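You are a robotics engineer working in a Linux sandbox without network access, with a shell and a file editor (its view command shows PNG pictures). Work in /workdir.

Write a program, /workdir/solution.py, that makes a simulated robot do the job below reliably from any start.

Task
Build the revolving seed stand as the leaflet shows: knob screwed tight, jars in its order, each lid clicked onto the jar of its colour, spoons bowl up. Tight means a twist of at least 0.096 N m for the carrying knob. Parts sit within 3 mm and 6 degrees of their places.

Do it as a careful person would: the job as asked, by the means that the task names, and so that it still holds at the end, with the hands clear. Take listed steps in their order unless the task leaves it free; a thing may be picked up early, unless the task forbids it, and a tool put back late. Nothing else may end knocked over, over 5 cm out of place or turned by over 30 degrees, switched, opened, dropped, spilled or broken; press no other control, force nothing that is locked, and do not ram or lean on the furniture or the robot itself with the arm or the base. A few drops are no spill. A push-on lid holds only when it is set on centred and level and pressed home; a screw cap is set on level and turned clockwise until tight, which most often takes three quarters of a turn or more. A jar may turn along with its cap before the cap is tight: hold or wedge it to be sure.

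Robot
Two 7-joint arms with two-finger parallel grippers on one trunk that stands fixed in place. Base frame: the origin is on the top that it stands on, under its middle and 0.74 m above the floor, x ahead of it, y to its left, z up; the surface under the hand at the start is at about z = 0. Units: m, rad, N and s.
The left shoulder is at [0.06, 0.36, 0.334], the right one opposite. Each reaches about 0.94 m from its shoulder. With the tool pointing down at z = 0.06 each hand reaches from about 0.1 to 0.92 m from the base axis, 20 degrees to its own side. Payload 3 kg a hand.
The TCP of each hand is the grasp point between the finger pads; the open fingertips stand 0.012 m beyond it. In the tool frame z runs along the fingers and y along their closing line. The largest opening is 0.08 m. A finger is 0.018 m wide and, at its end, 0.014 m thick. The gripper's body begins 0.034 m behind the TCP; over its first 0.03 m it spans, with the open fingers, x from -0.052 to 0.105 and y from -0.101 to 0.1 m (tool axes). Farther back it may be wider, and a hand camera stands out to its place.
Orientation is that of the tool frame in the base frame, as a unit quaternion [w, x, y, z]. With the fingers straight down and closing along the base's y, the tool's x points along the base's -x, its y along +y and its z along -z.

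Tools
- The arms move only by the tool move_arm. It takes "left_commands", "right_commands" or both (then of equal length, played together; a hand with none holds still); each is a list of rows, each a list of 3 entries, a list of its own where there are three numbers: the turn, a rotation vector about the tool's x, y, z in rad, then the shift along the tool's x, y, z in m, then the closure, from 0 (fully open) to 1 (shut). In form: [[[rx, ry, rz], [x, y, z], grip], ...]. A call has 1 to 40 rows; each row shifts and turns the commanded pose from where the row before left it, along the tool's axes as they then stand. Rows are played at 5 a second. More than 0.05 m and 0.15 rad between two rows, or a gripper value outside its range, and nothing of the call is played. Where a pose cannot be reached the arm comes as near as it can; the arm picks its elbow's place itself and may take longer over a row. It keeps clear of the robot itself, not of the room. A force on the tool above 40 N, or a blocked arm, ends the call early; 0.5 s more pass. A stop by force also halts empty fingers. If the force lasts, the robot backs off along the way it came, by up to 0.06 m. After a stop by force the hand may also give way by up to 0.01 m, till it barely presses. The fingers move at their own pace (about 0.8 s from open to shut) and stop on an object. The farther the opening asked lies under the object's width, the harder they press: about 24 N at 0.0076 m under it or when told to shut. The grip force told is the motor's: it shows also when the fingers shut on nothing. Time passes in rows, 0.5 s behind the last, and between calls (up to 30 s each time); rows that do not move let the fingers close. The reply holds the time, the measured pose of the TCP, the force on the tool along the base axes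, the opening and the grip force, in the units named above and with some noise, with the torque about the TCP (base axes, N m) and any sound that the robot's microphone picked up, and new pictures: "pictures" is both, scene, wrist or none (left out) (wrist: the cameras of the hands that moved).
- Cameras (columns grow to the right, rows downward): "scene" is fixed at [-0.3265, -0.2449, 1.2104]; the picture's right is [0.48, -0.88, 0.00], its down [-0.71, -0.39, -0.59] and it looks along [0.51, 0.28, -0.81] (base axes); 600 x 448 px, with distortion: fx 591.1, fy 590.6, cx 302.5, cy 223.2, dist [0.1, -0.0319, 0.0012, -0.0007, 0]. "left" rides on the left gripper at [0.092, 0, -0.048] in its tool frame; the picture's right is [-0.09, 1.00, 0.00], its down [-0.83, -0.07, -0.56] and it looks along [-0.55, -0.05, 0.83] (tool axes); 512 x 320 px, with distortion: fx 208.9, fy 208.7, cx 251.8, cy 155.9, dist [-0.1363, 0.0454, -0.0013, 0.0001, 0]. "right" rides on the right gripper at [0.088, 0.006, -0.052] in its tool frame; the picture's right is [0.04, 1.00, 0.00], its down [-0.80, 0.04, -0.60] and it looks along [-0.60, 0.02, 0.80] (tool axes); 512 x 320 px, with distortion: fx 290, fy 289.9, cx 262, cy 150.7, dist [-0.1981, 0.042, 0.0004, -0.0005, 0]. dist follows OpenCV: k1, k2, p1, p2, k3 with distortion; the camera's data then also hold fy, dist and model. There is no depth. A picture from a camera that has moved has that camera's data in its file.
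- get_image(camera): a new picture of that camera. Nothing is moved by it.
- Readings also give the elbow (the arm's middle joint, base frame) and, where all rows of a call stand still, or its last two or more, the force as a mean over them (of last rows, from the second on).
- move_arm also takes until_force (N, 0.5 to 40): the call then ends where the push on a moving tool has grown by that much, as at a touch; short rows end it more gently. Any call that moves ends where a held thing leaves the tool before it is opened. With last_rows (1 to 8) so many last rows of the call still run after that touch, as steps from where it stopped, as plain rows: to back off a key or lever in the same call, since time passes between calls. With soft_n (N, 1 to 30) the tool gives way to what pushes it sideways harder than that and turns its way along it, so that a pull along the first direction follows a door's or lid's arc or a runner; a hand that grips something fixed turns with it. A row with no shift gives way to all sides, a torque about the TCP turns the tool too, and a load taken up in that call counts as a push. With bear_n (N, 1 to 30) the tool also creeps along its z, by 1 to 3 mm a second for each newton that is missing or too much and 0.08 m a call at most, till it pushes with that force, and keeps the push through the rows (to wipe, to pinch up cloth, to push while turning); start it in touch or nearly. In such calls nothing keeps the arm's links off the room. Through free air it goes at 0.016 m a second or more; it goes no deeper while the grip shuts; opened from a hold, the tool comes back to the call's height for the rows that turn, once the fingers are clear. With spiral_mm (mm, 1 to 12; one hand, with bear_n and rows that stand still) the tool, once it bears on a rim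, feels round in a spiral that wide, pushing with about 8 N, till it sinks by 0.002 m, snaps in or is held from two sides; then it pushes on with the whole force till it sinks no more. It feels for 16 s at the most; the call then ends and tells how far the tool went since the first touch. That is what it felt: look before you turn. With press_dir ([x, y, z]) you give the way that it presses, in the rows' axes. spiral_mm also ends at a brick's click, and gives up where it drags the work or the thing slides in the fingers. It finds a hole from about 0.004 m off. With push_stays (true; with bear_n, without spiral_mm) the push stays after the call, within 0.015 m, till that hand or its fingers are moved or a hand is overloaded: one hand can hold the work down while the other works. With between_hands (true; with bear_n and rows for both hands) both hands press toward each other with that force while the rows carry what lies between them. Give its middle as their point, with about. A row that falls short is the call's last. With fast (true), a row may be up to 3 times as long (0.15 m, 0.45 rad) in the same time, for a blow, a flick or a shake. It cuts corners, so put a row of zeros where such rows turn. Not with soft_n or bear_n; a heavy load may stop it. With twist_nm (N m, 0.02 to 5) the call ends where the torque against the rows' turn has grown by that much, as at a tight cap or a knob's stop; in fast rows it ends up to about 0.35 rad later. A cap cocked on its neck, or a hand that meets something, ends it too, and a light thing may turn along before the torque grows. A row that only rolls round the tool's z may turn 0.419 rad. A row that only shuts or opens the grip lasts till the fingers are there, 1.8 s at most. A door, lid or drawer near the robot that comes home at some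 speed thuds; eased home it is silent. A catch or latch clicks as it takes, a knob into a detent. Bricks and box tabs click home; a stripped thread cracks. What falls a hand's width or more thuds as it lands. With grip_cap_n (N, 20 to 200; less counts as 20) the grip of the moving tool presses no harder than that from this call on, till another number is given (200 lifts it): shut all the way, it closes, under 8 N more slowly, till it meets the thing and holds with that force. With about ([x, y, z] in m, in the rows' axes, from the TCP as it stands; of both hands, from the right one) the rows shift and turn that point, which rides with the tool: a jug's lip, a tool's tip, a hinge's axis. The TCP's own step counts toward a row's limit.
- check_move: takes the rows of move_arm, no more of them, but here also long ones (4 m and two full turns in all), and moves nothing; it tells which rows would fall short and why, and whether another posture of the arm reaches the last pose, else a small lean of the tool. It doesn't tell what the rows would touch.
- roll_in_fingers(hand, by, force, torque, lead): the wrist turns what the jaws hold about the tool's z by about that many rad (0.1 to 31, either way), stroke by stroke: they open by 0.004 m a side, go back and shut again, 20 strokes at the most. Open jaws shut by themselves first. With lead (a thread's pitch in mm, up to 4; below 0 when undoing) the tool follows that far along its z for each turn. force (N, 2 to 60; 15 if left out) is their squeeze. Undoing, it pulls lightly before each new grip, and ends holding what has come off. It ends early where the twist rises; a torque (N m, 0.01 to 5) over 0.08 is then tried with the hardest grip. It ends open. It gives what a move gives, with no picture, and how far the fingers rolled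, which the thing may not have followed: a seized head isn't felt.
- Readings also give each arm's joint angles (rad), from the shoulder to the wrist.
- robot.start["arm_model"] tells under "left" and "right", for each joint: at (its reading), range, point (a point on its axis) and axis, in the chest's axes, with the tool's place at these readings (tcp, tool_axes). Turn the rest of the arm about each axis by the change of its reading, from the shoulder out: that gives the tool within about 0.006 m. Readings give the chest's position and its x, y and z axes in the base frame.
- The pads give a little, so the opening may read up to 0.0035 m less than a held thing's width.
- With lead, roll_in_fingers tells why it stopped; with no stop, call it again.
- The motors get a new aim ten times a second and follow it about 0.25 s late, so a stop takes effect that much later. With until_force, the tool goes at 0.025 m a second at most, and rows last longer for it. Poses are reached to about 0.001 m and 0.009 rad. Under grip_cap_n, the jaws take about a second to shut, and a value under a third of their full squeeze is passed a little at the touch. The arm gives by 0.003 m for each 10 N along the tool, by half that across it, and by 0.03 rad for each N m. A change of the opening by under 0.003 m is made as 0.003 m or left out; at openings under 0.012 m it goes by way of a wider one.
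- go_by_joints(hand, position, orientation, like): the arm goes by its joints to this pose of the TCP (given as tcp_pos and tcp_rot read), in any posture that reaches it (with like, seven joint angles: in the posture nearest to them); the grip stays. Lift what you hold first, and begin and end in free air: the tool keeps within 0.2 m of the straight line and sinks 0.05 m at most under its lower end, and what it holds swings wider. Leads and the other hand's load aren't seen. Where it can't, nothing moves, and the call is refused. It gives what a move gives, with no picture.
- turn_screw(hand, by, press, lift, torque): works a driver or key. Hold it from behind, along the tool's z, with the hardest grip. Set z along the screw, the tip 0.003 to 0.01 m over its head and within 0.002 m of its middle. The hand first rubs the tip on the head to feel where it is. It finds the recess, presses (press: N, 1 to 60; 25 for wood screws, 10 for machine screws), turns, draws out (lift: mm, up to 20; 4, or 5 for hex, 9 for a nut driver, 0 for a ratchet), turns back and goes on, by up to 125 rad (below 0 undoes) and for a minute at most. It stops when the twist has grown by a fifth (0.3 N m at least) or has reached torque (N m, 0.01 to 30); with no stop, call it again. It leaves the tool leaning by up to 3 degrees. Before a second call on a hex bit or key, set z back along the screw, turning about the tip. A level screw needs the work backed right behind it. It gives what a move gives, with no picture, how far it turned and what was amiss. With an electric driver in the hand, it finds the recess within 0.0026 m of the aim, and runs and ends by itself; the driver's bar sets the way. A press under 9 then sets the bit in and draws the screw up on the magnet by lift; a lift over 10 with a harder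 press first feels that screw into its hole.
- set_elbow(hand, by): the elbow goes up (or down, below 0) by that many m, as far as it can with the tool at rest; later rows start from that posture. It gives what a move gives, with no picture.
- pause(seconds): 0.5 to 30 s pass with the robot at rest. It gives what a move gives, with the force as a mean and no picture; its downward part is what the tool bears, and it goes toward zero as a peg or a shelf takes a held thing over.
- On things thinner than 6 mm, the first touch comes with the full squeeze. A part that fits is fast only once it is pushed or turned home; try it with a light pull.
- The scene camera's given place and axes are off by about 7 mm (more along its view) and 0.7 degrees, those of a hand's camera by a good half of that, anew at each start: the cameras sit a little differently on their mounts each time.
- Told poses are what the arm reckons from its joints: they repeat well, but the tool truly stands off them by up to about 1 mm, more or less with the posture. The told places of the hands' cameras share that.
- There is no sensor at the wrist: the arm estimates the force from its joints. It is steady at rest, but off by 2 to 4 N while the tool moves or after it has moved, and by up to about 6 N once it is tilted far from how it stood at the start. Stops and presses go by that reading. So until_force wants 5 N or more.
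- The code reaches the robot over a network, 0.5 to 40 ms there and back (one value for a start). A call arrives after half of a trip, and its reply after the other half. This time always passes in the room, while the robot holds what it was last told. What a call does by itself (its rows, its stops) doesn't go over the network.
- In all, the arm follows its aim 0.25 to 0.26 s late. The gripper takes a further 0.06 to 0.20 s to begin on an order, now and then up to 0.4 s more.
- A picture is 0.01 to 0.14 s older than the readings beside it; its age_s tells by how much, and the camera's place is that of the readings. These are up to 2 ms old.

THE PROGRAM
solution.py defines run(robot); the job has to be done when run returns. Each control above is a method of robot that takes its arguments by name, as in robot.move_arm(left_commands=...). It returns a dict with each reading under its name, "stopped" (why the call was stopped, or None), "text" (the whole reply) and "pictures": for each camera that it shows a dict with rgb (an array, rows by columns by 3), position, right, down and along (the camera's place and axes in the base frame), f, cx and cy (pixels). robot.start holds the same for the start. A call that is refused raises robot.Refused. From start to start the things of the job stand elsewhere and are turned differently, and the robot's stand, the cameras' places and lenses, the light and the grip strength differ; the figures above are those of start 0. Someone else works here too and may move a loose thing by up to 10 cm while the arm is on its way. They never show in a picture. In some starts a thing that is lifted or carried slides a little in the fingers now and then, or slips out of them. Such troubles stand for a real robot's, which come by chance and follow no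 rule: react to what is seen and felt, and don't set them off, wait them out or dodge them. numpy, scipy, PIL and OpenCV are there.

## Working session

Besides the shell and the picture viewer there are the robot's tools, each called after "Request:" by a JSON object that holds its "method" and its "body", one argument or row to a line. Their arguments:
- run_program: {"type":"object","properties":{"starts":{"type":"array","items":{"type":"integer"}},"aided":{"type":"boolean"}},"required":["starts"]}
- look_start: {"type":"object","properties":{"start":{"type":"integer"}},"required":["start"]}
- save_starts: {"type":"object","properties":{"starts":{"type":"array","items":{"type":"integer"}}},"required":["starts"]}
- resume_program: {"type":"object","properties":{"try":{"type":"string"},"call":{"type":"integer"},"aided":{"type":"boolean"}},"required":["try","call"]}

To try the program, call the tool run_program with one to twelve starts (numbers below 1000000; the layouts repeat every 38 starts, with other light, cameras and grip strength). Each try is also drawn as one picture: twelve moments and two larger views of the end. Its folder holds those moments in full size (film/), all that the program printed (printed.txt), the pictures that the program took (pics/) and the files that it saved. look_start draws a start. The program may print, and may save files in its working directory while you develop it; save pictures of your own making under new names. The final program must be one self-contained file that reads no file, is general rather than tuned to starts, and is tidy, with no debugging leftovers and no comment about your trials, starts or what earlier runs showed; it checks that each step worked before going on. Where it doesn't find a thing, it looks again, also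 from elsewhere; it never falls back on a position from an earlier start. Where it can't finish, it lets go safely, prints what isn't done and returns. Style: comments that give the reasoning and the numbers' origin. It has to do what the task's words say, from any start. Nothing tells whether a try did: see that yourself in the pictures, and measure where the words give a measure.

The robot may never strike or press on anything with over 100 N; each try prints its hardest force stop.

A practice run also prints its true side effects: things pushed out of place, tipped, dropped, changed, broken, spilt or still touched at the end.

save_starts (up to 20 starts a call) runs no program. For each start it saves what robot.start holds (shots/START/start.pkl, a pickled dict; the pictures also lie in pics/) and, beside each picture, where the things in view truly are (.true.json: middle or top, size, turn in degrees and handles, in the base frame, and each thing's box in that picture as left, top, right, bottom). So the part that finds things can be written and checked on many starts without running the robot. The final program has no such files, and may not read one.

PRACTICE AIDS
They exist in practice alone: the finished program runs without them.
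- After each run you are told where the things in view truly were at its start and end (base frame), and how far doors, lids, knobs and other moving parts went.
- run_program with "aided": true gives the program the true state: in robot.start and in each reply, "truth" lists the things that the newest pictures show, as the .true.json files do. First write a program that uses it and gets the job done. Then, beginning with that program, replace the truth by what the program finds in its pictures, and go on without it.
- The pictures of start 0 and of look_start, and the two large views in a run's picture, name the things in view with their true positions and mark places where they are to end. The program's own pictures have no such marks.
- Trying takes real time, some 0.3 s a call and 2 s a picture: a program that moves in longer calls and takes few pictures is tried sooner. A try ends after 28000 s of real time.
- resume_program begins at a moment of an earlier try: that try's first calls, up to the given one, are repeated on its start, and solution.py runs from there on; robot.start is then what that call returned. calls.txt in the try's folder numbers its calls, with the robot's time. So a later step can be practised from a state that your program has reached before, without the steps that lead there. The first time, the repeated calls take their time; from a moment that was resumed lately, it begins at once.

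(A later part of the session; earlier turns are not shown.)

Request:
{"method": "run_program", "body": {
  "starts": [92,93,94,95,96,97,98,99,100,101,102,103],
  "aided": false
}}

```text
start 92: the program ran to its end; ended at 1508 s after 1659 calls; force stops 0; side effects: none; picture: runs/055_start92/film.png
truly, at the start (base frame, m): iron stand foot middle [0.316, 0.144, 0.039], turned -5.0 degrees; thrust bearing middle [0.306, 0.031, -0.001], turned 16.0 degrees; turning dish middle [0.247, 0.494, 0.003], turned -83.0 degrees; spacer sleeve middle [0.225, 0.3, 0.001], turned 134.0 degrees; jar plate middle [0.416, 0.331, 0.004], turned 162.0 degrees; green seed jar middle [0.37, 0.003, 0.025], turned -125.0 degrees; yellow seed jar middle [0.402, -0.224, 0.025], turned -66.0 degrees; pink seed jar middle [0.471, -0.238, 0.025], turned -120.0 degrees; seed spoon middle [0.429, -0.036, 0.053], turned -35.0 degrees; seed spoon middle [0.448, -0.086, 0.053], turned -70.0 degrees; seed spoon middle [0.465, -0.133, 0.053], turned -70.0 degrees; carrying knob middle [0.439, 0.095, 0.008], turned -17.0 degrees; green jar lid middle [0.275, -0.055, 0.0], turned 0.0 degrees; steel canister lid middle [0.672, -0.372, 0.094], turned -141.0 degrees; leaflet middle [0.645, 0.102, 0.126], turned -92.0 degrees; spoon block middle [0.446, -0.086, 0.01], turned -70.0 degrees
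truly, at the end (base frame, m): iron stand foot middle [0.317, 0.144, 0.039], turned -5.0 degrees; turning dish middle [0.317, 0.145, 0.029], turned -104.0 degrees; jar plate middle [0.316, 0.145, 0.063], turned 144.0 degrees; green seed jar middle [0.359, 0.14, 0.055], turned 123.0 degrees; yellow seed jar middle [0.3, 0.184, 0.055], turned 16.0 degrees; pink seed jar middle [0.292, 0.11, 0.055], turned 137.0 degrees; seed spoon middle [0.349, 0.188, 0.075], turned -141.0 degrees; seed spoon middle [0.338, 0.096, 0.075], turned -62.0 degrees; seed spoon middle [0.263, 0.15, 0.075], turned -177.0 degrees; carrying knob middle [0.317, 0.144, 0.103], turned -146.0 degrees; green jar lid middle [0.359, 0.14, 0.084], turned 23.0 degrees; yellow jar lid middle [0.3, 0.184, 0.084], turned -120.0 degrees; pink jar lid middle [0.292, 0.11, 0.084], turned 146.0 degrees
The knob is tight: it bore 0.25 N m.
The stand is built.

start 93: the program ran to its end; ended at 2038 s after 2033 calls; force stops 0; side effects: none; picture: runs/055_start93/film.png
truly, at the start (base frame, m): iron stand foot middle [0.362, 0.135, 0.042], turned -68.0 degrees; thrust bearing middle [0.201, 0.071, 0.001], turned 142.0 degrees; turning dish middle [0.157, 0.501, 0.005], turned -90.0 degrees; spacer sleeve middle [0.451, 0.219, 0.004], turned 106.0 degrees; jar plate middle [0.356, 0.355, 0.006], turned 54.0 degrees; green seed jar middle [0.254, 0.152, 0.027], turned -126.0 degrees; yellow seed jar middle [0.526, -0.065, 0.027], turned -3.0 degrees; pink seed jar middle [0.192, -0.195, 0.027], turned 46.0 degrees; seed spoon middle [0.456, -0.021, 0.055], turned -99.0 degrees; seed spoon middle [0.448, -0.07, 0.055], turned -95.0 degrees; seed spoon middle [0.438, -0.121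, 0.055], turned -122.0 degrees; carrying knob middle [0.504, 0.235, 0.01], turned -29.0 degrees; green jar lid middle [0.326, -0.254, 0.002], turned 91.0 degrees; yellow jar lid middle [0.511, 0.093, 0.002], turned 150.0 degrees; pink jar lid middle [0.244, 0.259, 0.002], turned -53.0 degrees; steel canister lid middle [0.747, -0.322, 0.096], turned 177.0 degrees
truly, at the end (base frame, m): iron stand foot middle [0.325, -0.007, 0.042], turned -68.0 degrees; turning dish middle [0.325, -0.007, 0.031], turned 111.0 degrees; jar plate middle [0.325, -0.008, 0.065], turned -11.0 degrees; green seed jar middle [0.358, -0.035, 0.057], turned -63.0 degrees; yellow seed jar middle [0.333, 0.035, 0.057], turned 96.0 degrees; pink seed jar middle [0.285, -0.022, 0.057], turned -105.0 degrees; seed spoon middle [0.376, 0.011, 0.077], turned 30.0 degrees; seed spoon middle [0.284, 0.027, 0.077], turned 122.0 degrees; seed spoon middle [0.315, -0.06, 0.077], turned 95.0 degrees; carrying knob middle [0.325, -0.007, 0.105], turned 45.0 degrees; green jar lid middle [0.358, -0.035, 0.087], turned 116.0 degrees; yellow jar lid middle [0.333, 0.035, 0.087], turned -139.0 degrees; pink jar lid middle [0.285, -0.022, 0.087], turned 127.0 degrees
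Setback: no hand can go on with the dish.
The knob is tight: it bore 0.15 N m.
Setback: the green jar slipped out of the fingers.
Setback: the green jar slipped out of the fingers.
The stand is built.

start 94: the program ran to its end; ended at 2117 s after 1907 calls; force stops 0; side effects: none; picture: runs/055_start94/film.png
truly, at the start (base frame, m): iron stand foot middle [0.279, -0.172, 0.036], turned 60.0 degrees; thrust bearing middle [0.607, -0.392, -0.004], turned -76.0 degrees; turning dish middle [0.175, 0.19, 0.0], turned 19.0 degrees; spacer sleeve middle [0.202, 0.027, -0.002], turned 2.0 degrees; jar plate middle [0.45, 0.067, 0.001], turned -67.0 degrees; green seed jar middle [0.302, -0.397, 0.022], turned -115.0 degrees; yellow seed jar middle [0.418, -0.093, 0.022], turned -91.0 degrees; pink seed jar middle [0.194, -0.344, 0.022], turned 82.0 degrees; seed spoon middle [0.449, -0.261, 0.05], turned -89.0 degrees; seed spoon middle [0.435, -0.299, 0.05], turned -90.0 degrees; seed spoon middle [0.451, -0.361, 0.05], turned -89.0 degrees; carrying knob middle [0.335, -0.029, 0.005], turned 145.0 degrees; green jar lid middle [0.359, -0.33, -0.003], turned -83.0 degrees; yellow jar lid middle [0.552, -0.255, -0.003], turned 153.0 degrees; pink jar lid middle [0.437, -0.447, -0.003], turned 49.0 degrees; leaflet middle [0.689, -0.089, 0.123], turned -84.0 degrees
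truly, at the end (base frame, m): turning dish middle [0.277, -0.173, 0.026], turned 95.0 degrees; jar plate middle [0.277, -0.173, 0.06], turned -147.0 degrees; green seed jar middle [0.301, -0.209, 0.052], turned 168.0 degrees; yellow seed jar middle [0.296, -0.135, 0.052], turned -16.0 degrees; pink seed jar middle [0.235, -0.176, 0.052], turned -137.0 degrees; seed spoon middle [0.331, -0.169, 0.072], turned 22.0 degrees; seed spoon middle [0.253, -0.221, 0.072], turned 17.0 degrees; seed spoon middle [0.248, -0.127, 0.072], turned 128.0 degrees; carrying knob middle [0.277, -0.173, 0.1], turned -38.0 degrees; green jar lid middle [0.301, -0.209, 0.081], turned -144.0 degrees; yellow jar lid middle [0.296, -0.135, 0.081], turned 8.0 degrees; pink jar lid middle [0.235, -0.176, 0.081], turned -97.0 degrees
The knob is tight: it bore 0.29 N m.
Setback: the green lid slipped out of the fingers.
Setback: the fingers missed the green lid.
Setback: the fingers missed the green lid.
Setback: the spoon 2 isn't seen on the stand.
The stand is built.

start 95: the program ran to its end; ended at 2268 s after 2379 calls; force stops 1, the hardest at 97 N; side effects: none; picture: runs/055_start95/film.png
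truly, at the start (base frame, m): iron stand foot middle [0.35, 0.12, 0.044], turned -110.0 degrees; thrust bearing middle [0.276, -0.091, 0.004], turned 15.0 degrees; turning dish middle [0.315, 0.335, 0.008], turned 98.0 degrees; spacer sleeve middle [0.247, 0.142, 0.006], turned 67.0 degrees; jar plate middle [0.242, 0.578, 0.009], turned 105.0 degrees; green seed jar middle [0.341, -0.113, 0.03], turned -66.0 degrees; yellow seed jar middle [0.231, 0.068, 0.03], turned -118.0 degrees; pink seed jar middle [0.253, -0.219, 0.03], turned -123.0 degrees; seed spoon middle [0.478, -0.01, 0.058], turned -85.0 degrees; seed spoon middle [0.483, -0.06, 0.058], turned -85.0 degrees; seed spoon middle [0.487, -0.11, 0.058], turned -82.0 degrees; carrying knob middle [0.559, 0.413, 0.013], turned -157.0 degrees; green jar lid middle [0.324, -0.047, 0.005], turned 77.0 degrees; yellow jar lid middle [0.433, 0.05, 0.005], turned 84.0 degrees; pink jar lid middle [0.479, -0.234, 0.005], turned -68.0 degrees; leaflet middle [0.665, 0.062, 0.131], turned -102.0 degrees
truly, at the end (base frame, m): iron stand foot middle [0.387, 0.157, 0.044], turned -109.0 degrees; turning dish middle [0.387, 0.158, 0.034], turned 82.0 degrees; jar plate middle [0.387, 0.158, 0.068], turned 57.0 degrees; green seed jar middle [0.384, 0.115, 0.06], turned -149.0 degrees; yellow seed jar middle [0.425, 0.178, 0.06], turned -82.0 degrees; pink seed jar middle [0.351, 0.182, 0.06], turned -16.0 degrees; seed spoon middle [0.389, 0.212, 0.08], turned -116.0 degrees; seed spoon middle [0.432, 0.129, 0.08], turned 139.0 degrees; seed spoon middle [0.339, 0.133, 0.08], turned 131.0 degrees; carrying knob middle [0.387, 0.157, 0.108], turned 41.0 degrees; green jar lid middle [0.384, 0.115, 0.089],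 turned 16.0 degrees; yellow jar lid middle [0.425, 0.178, 0.089], turned -111.0 degrees; pink jar lid middle [0.351, 0.182, 0.089], turned 111.0 degrees
Setback: the stand isn't where it was.
Setback: the sleeve slipped out of the fingers.
Setback: the left arm stopped in row 16 (left hand): the arm was blocked (forearm on something outside).
The knob is tight: it bore 0.18 N m.
Setback: the yellow lid slipped out of the fingers.
Setback: the spoon 1 slipped out of the fingers.
Setback: the spoon 2 isn't seen on the stand.
The stand is built.

start 96: the program ran to its end; ended at 1682 s after 1837 calls; force stops 0; side effects: none; picture: runs/055_start96/film.png
truly, at the start (base frame, m): iron stand foot middle [0.39, 0.029, 0.045], turned 77.0 degrees; thrust bearing middle [0.21, -0.282, 0.004], turned -110.0 degrees; jar plate middle [0.333, 0.206, 0.009], turned 174.0 degrees; green seed jar middle [0.359, -0.331, 0.03], turned -169.0 degrees; yellow seed jar middle [0.397, -0.181, 0.03], turned -37.0 degrees; pink seed jar middle [0.246, -0.063, 0.03], turned -137.0 degrees; seed spoon middle [0.461, -0.137, 0.058], turned -62.0 degrees; seed spoon middle [0.483, -0.177, 0.058], turned -33.0 degrees; seed spoon middle [0.508, -0.225, 0.058], turned -62.0 degrees; green jar lid middle [0.294, -0.215, 0.005], turned 16.0 degrees; yellow jar lid middle [0.203, 0.076, 0.005], turned 131.0 degrees; pink jar lid middle [0.359, -0.116, 0.005], turned -46.0 degrees; leaflet middle [0.592, 0.004, 0.132], turned -75.0 degrees; steel canister lid middle [0.779, -0.375, 0.099], turned 179.0 degrees; spoon block middle [0.483, -0.181, 0.015], turned -62.0 degrees; steel canister middle [0.779, -0.376, 0.052], turned 179.0 degrees
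truly, at the end (base frame, m): iron stand foot middle [0.389, 0.029, 0.045], turned 75.0 degrees; turning dish middle [0.389, 0.029, 0.034], turned -150.0 degrees; jar plate middle [0.39, 0.028, 0.068], turned 170.0 degrees; green seed jar middle [0.43, 0.043, 0.06], turned 161.0 degrees; yellow seed jar middle [0.357, 0.057, 0.06], turned 95.0 degrees; pink seed jar middle [0.382, -0.013, 0.06], turned 118.0 degrees; seed spoon middle [0.399, 0.082, 0.08], turned 76.0 degrees; seed spoon middle [0.431, -0.007, 0.08], turned 139.0 degrees; seed spoon middle [0.339, 0.009, 0.08], turned 165.0 degrees; carrying knob middle [0.389, 0.029, 0.108], turned -70.0 degrees; green jar lid middle [0.43, 0.043, 0.09], turned 50.0 degrees; yellow jar lid middle [0.357, 0.057, 0.09], turned -127.0 degrees; pink jar lid middle [0.382, -0.013, 0.09], turned 2.0 degrees
Setback: the bearing isn't home.
The knob is tight: it bore 0.17 N m.
The stand is built.

start 97: the program ran to its end; ended at 1429 s after 1431 calls; force stops 0; side effects: none; picture: runs/055_start97/film.png
truly, at the start (base frame, m): iron stand foot middle [0.436, 0.093, 0.039], turned 91.0 degrees; thrust bearing middle [0.334, 0.161, -0.001], turned 137.0 degrees; turning dish middle [0.444, 0.297, 0.003], turned 2.0 degrees; spacer sleeve middle [0.324, 0.079, 0.001], turned -121.0 degrees; jar plate middle [0.375, 0.56, 0.004], turned -148.0 degrees; green seed jar middle [0.615, -0.217, 0.025], turned -58.0 degrees; pink seed jar middle [0.387, -0.084, 0.025], turned 35.0 degrees; seed spoon middle [0.473, -0.057, 0.053], turned -155.0 degrees; seed spoon middle [0.46, -0.105, 0.053], turned -110.0 degrees; seed spoon middle [0.443, -0.152, 0.053], turned -110.0 degrees; carrying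 knob middle [0.322, 0.299, 0.008], turned -162.0 degrees; green jar lid middle [0.372, -0.149, 0.0], turned 176.0 degrees; yellow jar lid middle [0.304, -0.048, 0.0], turned 136.0 degrees; pink jar lid middle [0.228, 0.191, 0.0], turned 170.0 degrees; steel canister lid middle [0.668, -0.433, 0.094], turned -134.0 degrees; steel canister middle [0.669, -0.434, 0.047], turned -134.0 degrees
truly, at the end (base frame, m): turning dish middle [0.433, 0.094, 0.029], turned -54.0 degrees; jar plate middle [0.433, 0.094, 0.063], turned 146.0 degrees; green seed jar middle [0.41, 0.058, 0.055], turned -142.0 degrees; yellow seed jar middle [0.476, 0.091, 0.055], turned 124.0 degrees; pink seed jar middle [0.414, 0.132, 0.055], turned 19.0 degrees; seed spoon middle [0.458, 0.045, 0.075], turned -62.0 degrees; seed spoon middle [0.464, 0.138, 0.075], turned 55.0 degrees; seed spoon middle [0.38, 0.098, 0.075], turned 20.0 degrees; carrying knob middle [0.433, 0.094, 0.103], turned 167.0 degrees; green jar lid middle [0.41, 0.058, 0.084], turned 33.0 degrees; yellow jar lid middle [0.476, 0.091, 0.084], turned -151.0 degrees; pink jar lid middle [0.414, 0.132, 0.084], turned -100.0 degrees
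The knob is tight: it bore 0.18 N m.
The stand is built.

start 98: the program ran to its end; ended at 1841 s after 1872 calls; force stops 0; side effects: none; picture: runs/055_start98/film.png
truly, at the start (base frame, m): iron stand foot middle [0.121, 0.2, 0.038], turned -85.0 degrees; thrust bearing middle [0.299, -0.22, -0.003], turned 112.0 degrees; turning dish middle [0.308, 0.22, 0.001], turned -177.0 degrees; spacer sleeve middle [0.103, 0.001, 0.0], turned 118.0 degrees; jar plate middle [0.411, 0.446, 0.002], turned -5.0 degrees; green seed jar middle [0.249, -0.029, 0.023], turned -1.0 degrees; yellow seed jar middle [0.241, 0.111, 0.023], turned 156.0 degrees; pink seed jar middle [0.111, -0.084, 0.023], turned -79.0 degrees; seed spoon middle [0.452, -0.053, 0.051], turned -74.0 degrees; seed spoon middle [0.466, -0.101, 0.051], turned -74.0 degrees; seed spoon middle [0.48, -0.149, 0.051], turned -56.0 degrees; carrying knob middle [0.466, 0.051, 0.006], turned -127.0 degrees; green jar lid middle [0.316, -0.336, -0.002], turned 55.0 degrees; yellow jar lid middle [0.328, 0.029, -0.002], turned -46.0 degrees; pink jar lid middle [0.454, 0.324, -0.002], turned 68.0 degrees; spoon block middle [0.464, -0.1, 0.008], turned -74.0 degrees
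truly, at the end (base frame, m): turning dish middle [0.335, -0.109, 0.027], turned 81.0 degrees; jar plate middle [0.335, -0.109, 0.061], turned -35.0 degrees; green seed jar middle [0.353, -0.148, 0.053], turned -169.0 degrees; yellow seed jar middle [0.359, -0.075, 0.053], turned 178.0 degrees; pink seed jar middle [0.292, -0.106, 0.053], turned 123.0 degrees; seed spoon middle [0.304, -0.154, 0.073], turned -109.0 degrees; seed spoon middle [0.39, -0.114, 0.073], turned 0.0 degrees; seed spoon middle [0.311, -0.06, 0.073], turned 100.0 degrees; carrying knob middle [0.335, -0.109, 0.101], turned 93.0 degrees; green jar lid middle [0.353, -0.148, 0.082], turned 72.0 degrees; yellow jar lid middle [0.359, -0.075, 0.082], turned -59.0 degrees; pink jar lid middle [0.292, -0.106, 0.082], turned -95.0 degrees
The knob is tight: it bore 0.23 N m.
Setback: the pink jar isn't where it was.
Setback: the pink jar slipped out of the fingers.
The stand is built.

start 99: the program ran to its end; ended at 1639 s after 1675 calls; force stops 0; side effects: none; picture: runs/055_start99/film.png
truly, at the start (base frame, m): iron stand foot middle [0.413, 0.153, 0.036], turned 153.0 degrees; thrust bearing middle [0.314, 0.424, -0.004], turned -3.0 degrees; turning dish middle [0.417, 0.34, 0.0], turned -104.0 degrees; jar plate middle [0.525, 0.561, 0.001], turned -73.0 degrees; green seed jar middle [0.374, -0.185, 0.022], turned -107.0 degrees; yellow seed jar middle [0.257, -0.197, 0.022], turned 63.0 degrees; pink seed jar middle [0.309, -0.067, 0.022], turned -10.0 degrees; seed spoon middle [0.458, -0.02, 0.05], turned -107.0 degrees; seed spoon middle [0.445, -0.064, 0.05], turned -63.0 degrees; seed spoon middle [0.428, -0.115, 0.05], turned -117.0 degrees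; green jar lid middle [0.283, 0.037, -0.003], turned -13.0 degrees; yellow jar lid middle [0.197, 0.281, -0.003], turned 25.0 degrees; pink jar lid middle [0.117, -0.096, -0.003], turned 103.0 degrees; leaflet middle [0.64, 0.122, 0.123], turned -105.0 degrees; steel canister lid middle [0.557, -0.408, 0.091], turned 153.0 degrees; spoon block middle [0.442, -0.067, 0.007], turned -107.0 degrees
truly, at the end (base frame, m): iron stand foot middle [0.413, 0.152, 0.036], turned 152.0 degrees; turning dish middle [0.413, 0.152, 0.026], turned 180.0 degrees; jar plate middle [0.414, 0.153, 0.06], turned -129.0 degrees; green seed jar middle [0.446, 0.126, 0.052], turned -73.0 degrees; yellow seed jar middle [0.42, 0.194, 0.052], turned -136.0 degrees; pink seed jar middle [0.373, 0.137, 0.052], turned -145.0 degrees; seed spoon middle [0.464, 0.172, 0.072], turned -113.0 degrees; seed spoon middle [0.372, 0.186, 0.072], turned -35.0 degrees; seed spoon middle [0.405, 0.1, 0.072], turned 88.0 degrees; carrying knob middle [0.413, 0.152, 0.1], turned 78.0 degrees; green jar lid middle [0.446, 0.126, 0.081], turned 38.0 degrees; yellow jar lid middle [0.42, 0.194, 0.081], turned 83.0 degrees; pink jar lid middle [0.373, 0.137, 0.081], turned -33.0 degrees; steel canister lid middle [0.557, -0.408, 0.091], turned 153.0 degrees
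Setback: the dish isn't where it was.
Setback: the sleeve isn't where it was.
The knob is tight: it bore 0.22 N m.
The stand is built.

start 100: the program ran to its end; ended at 1638 s after 2121 calls; force stops 0; side effects: none; picture: runs/055_start100/film.png
truly, at the start (base frame, m): iron stand foot middle [0.405, 0.089, 0.045], turned -105.0 degrees; thrust bearing middle [0.302, 0.393, 0.005], turned -79.0 degrees; turning dish middle [0.538, 0.479, 0.009], turned 78.0 degrees; spacer sleeve middle [0.327, 0.284, 0.007], turned 128.0 degrees; jar plate middle [0.48, 0.235, 0.01], turned -127.0 degrees; green seed jar middle [0.229, 0.042, 0.031], turned -96.0 degrees; yellow seed jar middle [0.212, 0.172, 0.031], turned 104.0 degrees; pink seed jar middle [0.241, -0.297, 0.031], turned 21.0 degrees; seed spoon middle [0.396, -0.141, 0.059], turned -128.0 degrees; seed spoon middle [0.365, -0.18, 0.059], turned -128.0 degrees; seed spoon middle [0.334, -0.219, 0.059], turned -128.0 degrees; carrying knob middle [0.283, 0.156, 0.014], turned 108.0 degrees; green jar lid middle [0.306, -0.032, 0.006], turned -11.0 degrees; yellow jar lid middle [0.055, -0.154, 0.006], turned -130.0 degrees; pink jar lid middle [0.265, -0.134, 0.006], turned 115.0 degrees; leaflet middle [0.666, 0.028, 0.132], turned -110.0 degrees
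truly, at the end (base frame, m): iron stand foot middle [0.405, 0.089, 0.045], turned -105.0 degrees; turning dish middle [0.405, 0.089, 0.035], turned -160.0 degrees; jar plate middle [0.405, 0.089, 0.069], turned -172.0 degrees; green seed jar middle [0.411, 0.047, 0.061], turned -148.0 degrees; yellow seed jar middle [0.439, 0.115, 0.061], turned 140.0 degrees; pink seed jar middle [0.366, 0.104, 0.061], turned 134.0 degrees; seed spoon middle [0.363, 0.056, 0.081], turned -129.0 degrees; seed spoon middle [0.455, 0.068, 0.081], turned -43.0 degrees; seed spoon middle [0.398, 0.143, 0.081], turned -63.0 degrees; carrying knob middle [0.405, 0.089, 0.109], turned 72.0 degrees; green jar lid middle [0.411, 0.047, 0.09], turned -4.0 degrees; yellow jar lid middle [0.439, 0.115, 0.09], turned -107.0 degrees; pink jar lid middle [0.366, 0.104, 0.09], turned 173.0 degrees; steel canister lid middle [0.583, -0.474, 0.1], turned 165.0 degrees
The knob is tight: it bore 0.21 N m.
Setback: the yellow lid isn't where it was.
The stand is built.

start 101: the program ran to its end; ended at 1536 s after 1539 calls; force stops 0; side effects: none; picture: runs/055_start101/film.png
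truly, at the start (base frame, m): iron stand foot middle [0.348, 0.059, 0.04], turned -108.0 degrees; thrust bearing middle [0.196, 0.121, 0.0], turned 83.0 degrees; turning dish middle [0.397, 0.507, 0.004], turned -105.0 degrees; spacer sleeve middle [0.224, 0.021, 0.002], turned 110.0 degrees; jar plate middle [0.369, 0.234, 0.005], turned -37.0 degrees; green seed jar middle [0.454, -0.297, 0.026], turned 12.0 degrees; yellow seed jar middle [0.307, -0.148, 0.026], turned -115.0 degrees; seed spoon middle [0.475, -0.088, 0.054], turned -125.0 degrees; seed spoon middle [0.446, -0.129, 0.054], turned -125.0 degrees; seed spoon middle [0.416, -0.166, 0.054], turned -85.0 degrees; carrying knob middle [0.472, 0.1, 0.009], turned 48.0 degrees; green jar lid middle [0.186, -0.245, 0.001], turned 41.0 degrees; yellow jar lid middle [0.281, -0.08, 0.001], turned 24.0 degrees; pink jar lid middle [0.448, -0.005, 0.001], turned 27.0 degrees; steel canister lid middle [0.559, -0.466, 0.095], turned 119.0 degrees; steel canister middle [0.558, -0.466, 0.048], turned 119.0 degrees
truly, at the end (base frame, m): turning dish middle [0.346, 0.058, 0.03], turned -10.0 degrees; jar plate middle [0.346, 0.058, 0.064], turned -104.0 degrees; green seed jar middle [0.387, 0.049, 0.056], turned 9.0 degrees; yellow seed jar middle [0.334, 0.099, 0.056], turned -21.0 degrees; pink seed jar middle [0.316, 0.027, 0.056], turned 102.0 degrees; seed spoon middle [0.293, 0.07, 0.076], turned 172.0 degrees; seed spoon middle [0.36, 0.006, 0.076], turned 129.0 degrees; seed spoon middle [0.384, 0.097, 0.076], turned -127.0 degrees; carrying knob middle [0.346, 0.058, 0.104], turned -5.0 degrees; green jar lid middle [0.387, 0.049, 0.085], turned 28.0 degrees; yellow jar lid middle [0.334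, 0.099, 0.085], turned 85.0 degrees; pink jar lid middle [0.316, 0.027, 0.085], turned -7.0 degrees; steel canister lid middle [0.559, -0.466, 0.095], turned 119.0 degrees
The knob is tight: it bore 0.31 N m.
The stand is built.

start 102: the program ran to its end; ended at 1511 s after 1612 calls; force stops 0; side effects: none; picture: runs/055_start102/film.png
truly, at the start (base frame, m): iron stand foot middle [0.26, 0.085, 0.042], turned 95.0 degrees; thrust bearing middle [0.274, 0.267, 0.001], turned -24.0 degrees; turning dish middle [0.233, 0.614, 0.005], turned -97.0 degrees; spacer sleeve middle [0.212, 0.226, 0.004], turned -77.0 degrees; jar plate middle [0.36, 0.399, 0.006], turned 69.0 degrees; green seed jar middle [0.47, -0.147, 0.027], turned -93.0 degrees; yellow seed jar middle [0.273, -0.211, 0.027], turned -150.0 degrees; pink seed jar middle [0.46, 0.087, 0.027], turned -110.0 degrees; seed spoon middle [0.402, -0.038, 0.055], turned -130.0 degrees; seed spoon middle [0.398, -0.087, 0.055], turned -99.0 degrees; seed spoon middle [0.39, -0.136, 0.055], turned -99.0 degrees; carrying knob middle [0.388, 0.12, 0.01], turned 119.0 degrees; green jar lid middle [0.222, -0.14, 0.002], turned 172.0 degrees; yellow jar lid middle [0.415, 0.253, 0.002], turned -56.0 degrees; leaflet middle [0.656, 0.181, 0.129], turned -93.0 degrees; steel canister lid middle [0.674, -0.327, 0.096], turned 119.0 degrees
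truly, at the end (base frame, m): iron stand foot middle [0.26, 0.086, 0.042], turned 94.0 degrees; turning dish middle [0.26, 0.086, 0.031], turned -67.0 degrees; jar plate middle [0.26, 0.087, 0.065], turned 11.0 degrees; green seed jar middle [0.3, 0.072, 0.057], turned -85.0 degrees; yellow seed jar middle [0.252, 0.128, 0.057], turned -96.0 degrees; pink seed jar middle [0.227, 0.059, 0.057], turned 120.0 degrees; seed spoon middle [0.269, 0.034, 0.077], turned -94.0 degrees; seed spoon middle [0.3, 0.121, 0.077], turned -129.0 degrees; seed spoon middle [0.209, 0.105, 0.077], turned 172.0 degrees; carrying knob middle [0.26, 0.086, 0.105], turned 113.0 degrees; green jar lid middle [0.3, 0.072, 0.087], turned -179.0 degrees; yellow jar lid middle [0.252, 0.128, 0.087], turned 57.0 degrees; pink jar lid middle [0.227, 0.059, 0.087], turned -123.0 degrees
Setback: the left arm fell short.
The knob is tight: it bore 0.30 N m.
The stand is built.

start 103: the program ran to its end; ended at 1634 s after 1492 calls; force stops 2, the hardest at 40 N; side effects: none; picture: runs/055_start103/film.png
truly, at the start (base frame, m): iron stand foot middle [0.252, 0.09, 0.044], turned -11.0 degrees; thrust bearing middle [0.094, 0.059, 0.004], turned 35.0 degrees; turning dish middle [0.241, 0.356, 0.008], turned 72.0 degrees; spacer sleeve middle [0.278, 0.216, 0.006], turned -3.0 degrees; jar plate middle [0.341, 0.523, 0.009], turned -99.0 degrees; green seed jar middle [0.159, -0.042, 0.03], turned 163.0 degrees; yellow seed jar middle [0.022, -0.196, 0.03], turned 23.0 degrees; pink seed jar middle [0.36, -0.173, 0.03], turned 145.0 degrees; seed spoon middle [0.427, 0.068, 0.058], turned -98.0 degrees; seed spoon middle [0.419, 0.019, 0.058], turned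 -95.0 degrees; seed spoon middle [0.413, -0.028, 0.057], turned -73.0 degrees; carrying knob middle [0.375, 0.206, 0.013], turned -173.0 degrees; green jar lid middle [0.256, -0.181, 0.005], turned -90.0 degrees; yellow jar lid middle [0.125, 0.186, 0.005], turned 135.0 degrees; pink jar lid middle [0.224, -0.076, 0.005], turned 147.0 degrees; steel canister lid middle [0.588, -0.366, 0.099], turned 149.0 degrees
truly, at the end (base frame, m): turning dish middle [0.251, 0.09, 0.034], turned 127.0 degrees; jar plate middle [0.252, 0.09, 0.068], turned 166.0 degrees; green seed jar middle [0.241, 0.048, 0.06], turned 129.0 degrees; yellow seed jar middle [0.292, 0.102, 0.06], turned -49.0 degrees; pink seed jar middle [0.221, 0.119, 0.06], turned -168.0 degrees; seed spoon middle [0.2, 0.074, 0.08], turned -153.0 degrees; seed spoon middle [0.264, 0.143, 0.08], turned 83.0 degrees; seed spoon middle [0.29, 0.053, 0.08], turned 130.0 degrees; carrying knob middle [0.251, 0.09, 0.108], turned 137.0 degrees; green jar lid middle [0.241, 0.048, 0.089], turned -126.0 degrees; yellow jar lid middle [0.292, 0.102, 0.089], turned 165.0 degrees; pink jar lid middle [0.221, 0.119, 0.089], turned -120.0 degrees
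Setback: the bearing slipped out of the fingers.
The knob is tight: it bore 0.14 N m.
The stand is built.
```

View /workdir/runs/055_start95/film.png

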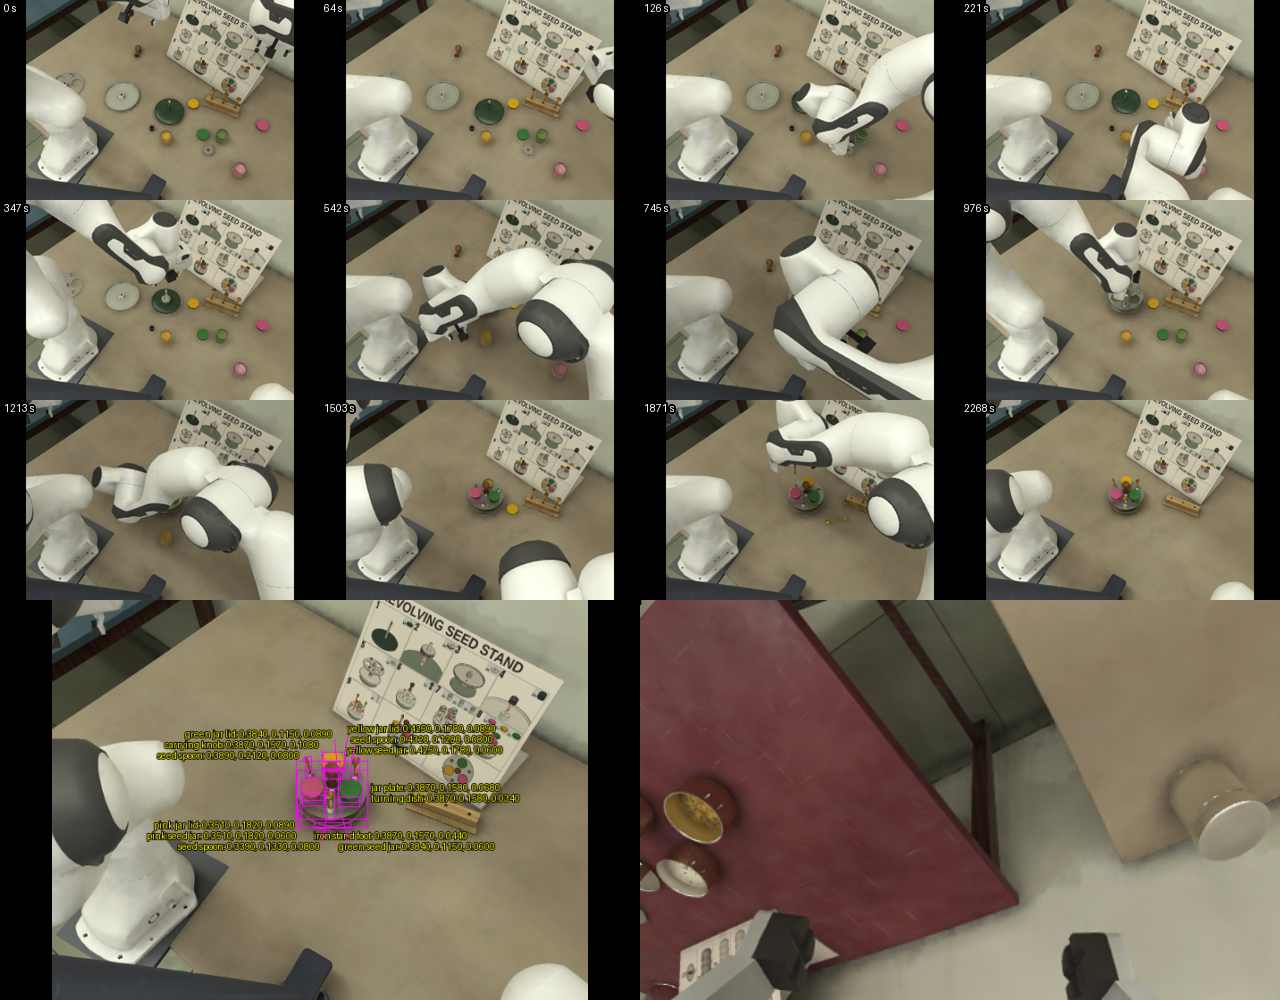

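```bash
cd /workdir && ls runs/055_start95 && cat runs/055_start95/printed.txt && grep -n -i "block\|stopp" runs/055_start95/calls.txt | cut -c1-260 | head; head -3 runs/055_start95/calls.txt | cut -c1-300
```

```text
calls.txt
film
film.png
pics
printed.txt
solution.py
Setback: the stand isn't where it was.
Setback: the sleeve slipped out of the fingers.
Setback: the left arm stopped in row 16 (left hand): the arm was blocked (forearm on something outside).
The knob is tight: it bore 0.18 N m.
Setback: the yellow lid slipped out of the fingers.
Setback: the spoon 1 slipped out of the fingers.
Setback: the spoon 2 isn't seen on the stand.
The stand is built.
1 1.7 s move_arm
2 4.2 s move_arm
3 4.2 s check_move
```

```bash
cd /workdir && ls runs/055_start95/film runs/055_start95/pics | head -30; ls runs/055_start95/pics | wc -l; awk '{print $4}' runs/055_start95/calls.txt | sort | uniq -c; grep -v "check_move" runs/055_start95/calls.txt | awk '$2>560 && $2<1000' | awk '{printf "%s:%s:%s ", $1,$2,substr($4,1,3)}' | fold -w 200
```

```text
runs/055_start95/film:
00_0s.png
01_64s.png
02_126s.png
03_221s.png
04_347s.png
05_542s.png
06_745s.png
07_976s.png
08_1213s.png
09_1503s.png
10_1871s.png
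11_2268s.png

runs/055_start95/pics:
000_left.json
000_left.png
000_right.json
000_right.png
000_scene.json
000_scene.png
008_left.json
008_left.png
011_left.json
011_left.png
015_left.json
015_left.png
020_right.json
020_right.png
024_right.json
458
   1349 check_move
    226 get_image
      4 go_by_joints
    800 move_arm
629:561.1:mov 630:564.2:mov 631:566.0:mov 632:566.7:mov 633:568.1:mov 634:569.6:mov 638:570.9:mov 639:570.9:get 641:572.3:mov 642:572.3:get 644:573.4:mov 646:581.2:mov 656:588.4:mov 657:588.4:get 659:
589.8:mov 660:589.8:get 662:590.9:mov 664:595.1:mov 665:595.1:get 667:596.8:mov 668:596.8:get 669:597.7:mov 670:600.4:mov 671:601.1:mov 672:601.8:mov 673:602.9:mov 674:604.6:mov 676:610.6:mov 677:610.
6:get 678:612.2:mov 679:612.9:mov 680:613.6:mov 681:614.3:mov 682:616.4:mov 683:618.5:mov 684:620.4:mov 685:621.1:mov 686:622.0:mov 687:623.8:mov 691:625.1:mov 692:625.1:get 694:626.2:mov 695:626.2:ge
t 697:627.4:mov 699:636.8:mov 735:649.1:mov 736:649.1:get 738:650.1:mov 739:650.1:get 740:650.9:mov 741:653.6:mov 742:654.3:mov 743:655.4:mov 744:657.1:mov 746:658.6:mov 747:661.5:mov 748:663.0:mov 74
9:664.0:mov 750:665.7:mov 752:669.2:mov 757:675.5:mov 758:675.5:get 760:676.8:mov 761:676.8:get 763:677.9:mov 765:682.3:mov 804:690.7:mov 805:696.6:mov 806:696.6:get 808:697.8:mov 809:697.8:get 811:69
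9.4:mov 812:700.2:mov 813:702.9:mov 814:703.6:mov 815:704.3:mov 816:705.4:mov 817:707.1:mov 819:710.8:mov 820:712.5:mov 822:716.4:mov 823:717.1:mov 824:720.0:mov 825:721.5:mov 826:723.0:mov 827:725.5:
mov 828:727.6:mov 830:732.1:mov 831:732.1:get 833:733.9:mov 834:733.9:get 836:735.7:mov 837:735.7:get 839:737.4:mov 840:737.4:get 842:739.8:mov 843:739.8:get 845:741.3:mov 847:745.4:mov 848:745.4:get 
850:747.9:mov 851:747.9:get 853:749.8:mov 854:749.8:get 856:752.3:mov 857:752.3:get 859:754.8:mov 860:754.8:get 862:768.9:mov 867:775.1:mov 868:775.1:get 870:776.6:mov 871:776.6:get 873:777.8:mov 875:
782.1:mov 908:791.3:mov 909:791.3:get 911:792.4:mov 912:792.4:get 914:793.3:mov 915:794.1:mov 916:796.8:mov 917:797.9:mov 918:799.6:mov 920:805.1:mov 921:805.9:mov 922:806.6:mov 923:809.5:mov 924:811.
2:mov 925:812.1:mov 926:813.8:mov 928:819.9:mov 929:820.6:mov 930:826.0:go_ 935:831.7:mov 936:831.7:get 938:833.0:mov 939:833.0:get 941:834.2:mov 943:838.9:mov 957:846.4:mov 958:846.4:get 960:847.7:mo
v 961:847.7:get 963:848.7:mov 964:849.5:mov 965:852.2:mov 966:853.3:mov 967:855.0:mov 969:858.1:mov 970:858.1:get 972:860.5:mov 973:860.5:get 975:861.6:mov 977:864.9:mov 978:864.9:get 979:866.2:mov 98
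0:868.5:mov 981:869.8:mov 982:873.7:mov 983:875.0:mov 984:878.9:mov 985:879.6:mov 986:880.3:mov 987:881.0:mov 988:881.7:mov 989:883.4:mov 990:887.3:mov 991:888.4:mov 992:892.3:mov 993:893.9:mov 994:89
7.8:mov 995:898.7:mov 996:902.7:mov 997:904.5:mov 998:908.4:mov 999:909.8:mov 1000:913.7:mov 1001:914.4:mov 1002:916.1:mov 1003:920.0:mov 1004:920.9:mov 1005:924.8:mov 1006:926.5:mov 1007:930.4:mov 10
08:931.3:mov 1009:935.2:mov 1010:936.3:mov 1011:940.2:mov 1012:941.5:mov 1013:945.4:mov 1014:946.1:mov 1015:947.8:mov 1016:951.7:mov 1017:953.5:mov 1018:957.5:mov 1019:959.1:mov 1020:963.0:mov 1021:96
4.4:mov 1022:968.3:mov 1023:969.0:mov 1024:970.7:mov 1025:975.7:mov 1026:977.9:mov 1027:981.8:mov 1028:982.5:mov 1029:984.1:mov 1030:989.6:mov 1031:991.2:mov 1032:995.1:mov 1033:995.8:mov 1034:997.4:m
ov 
```

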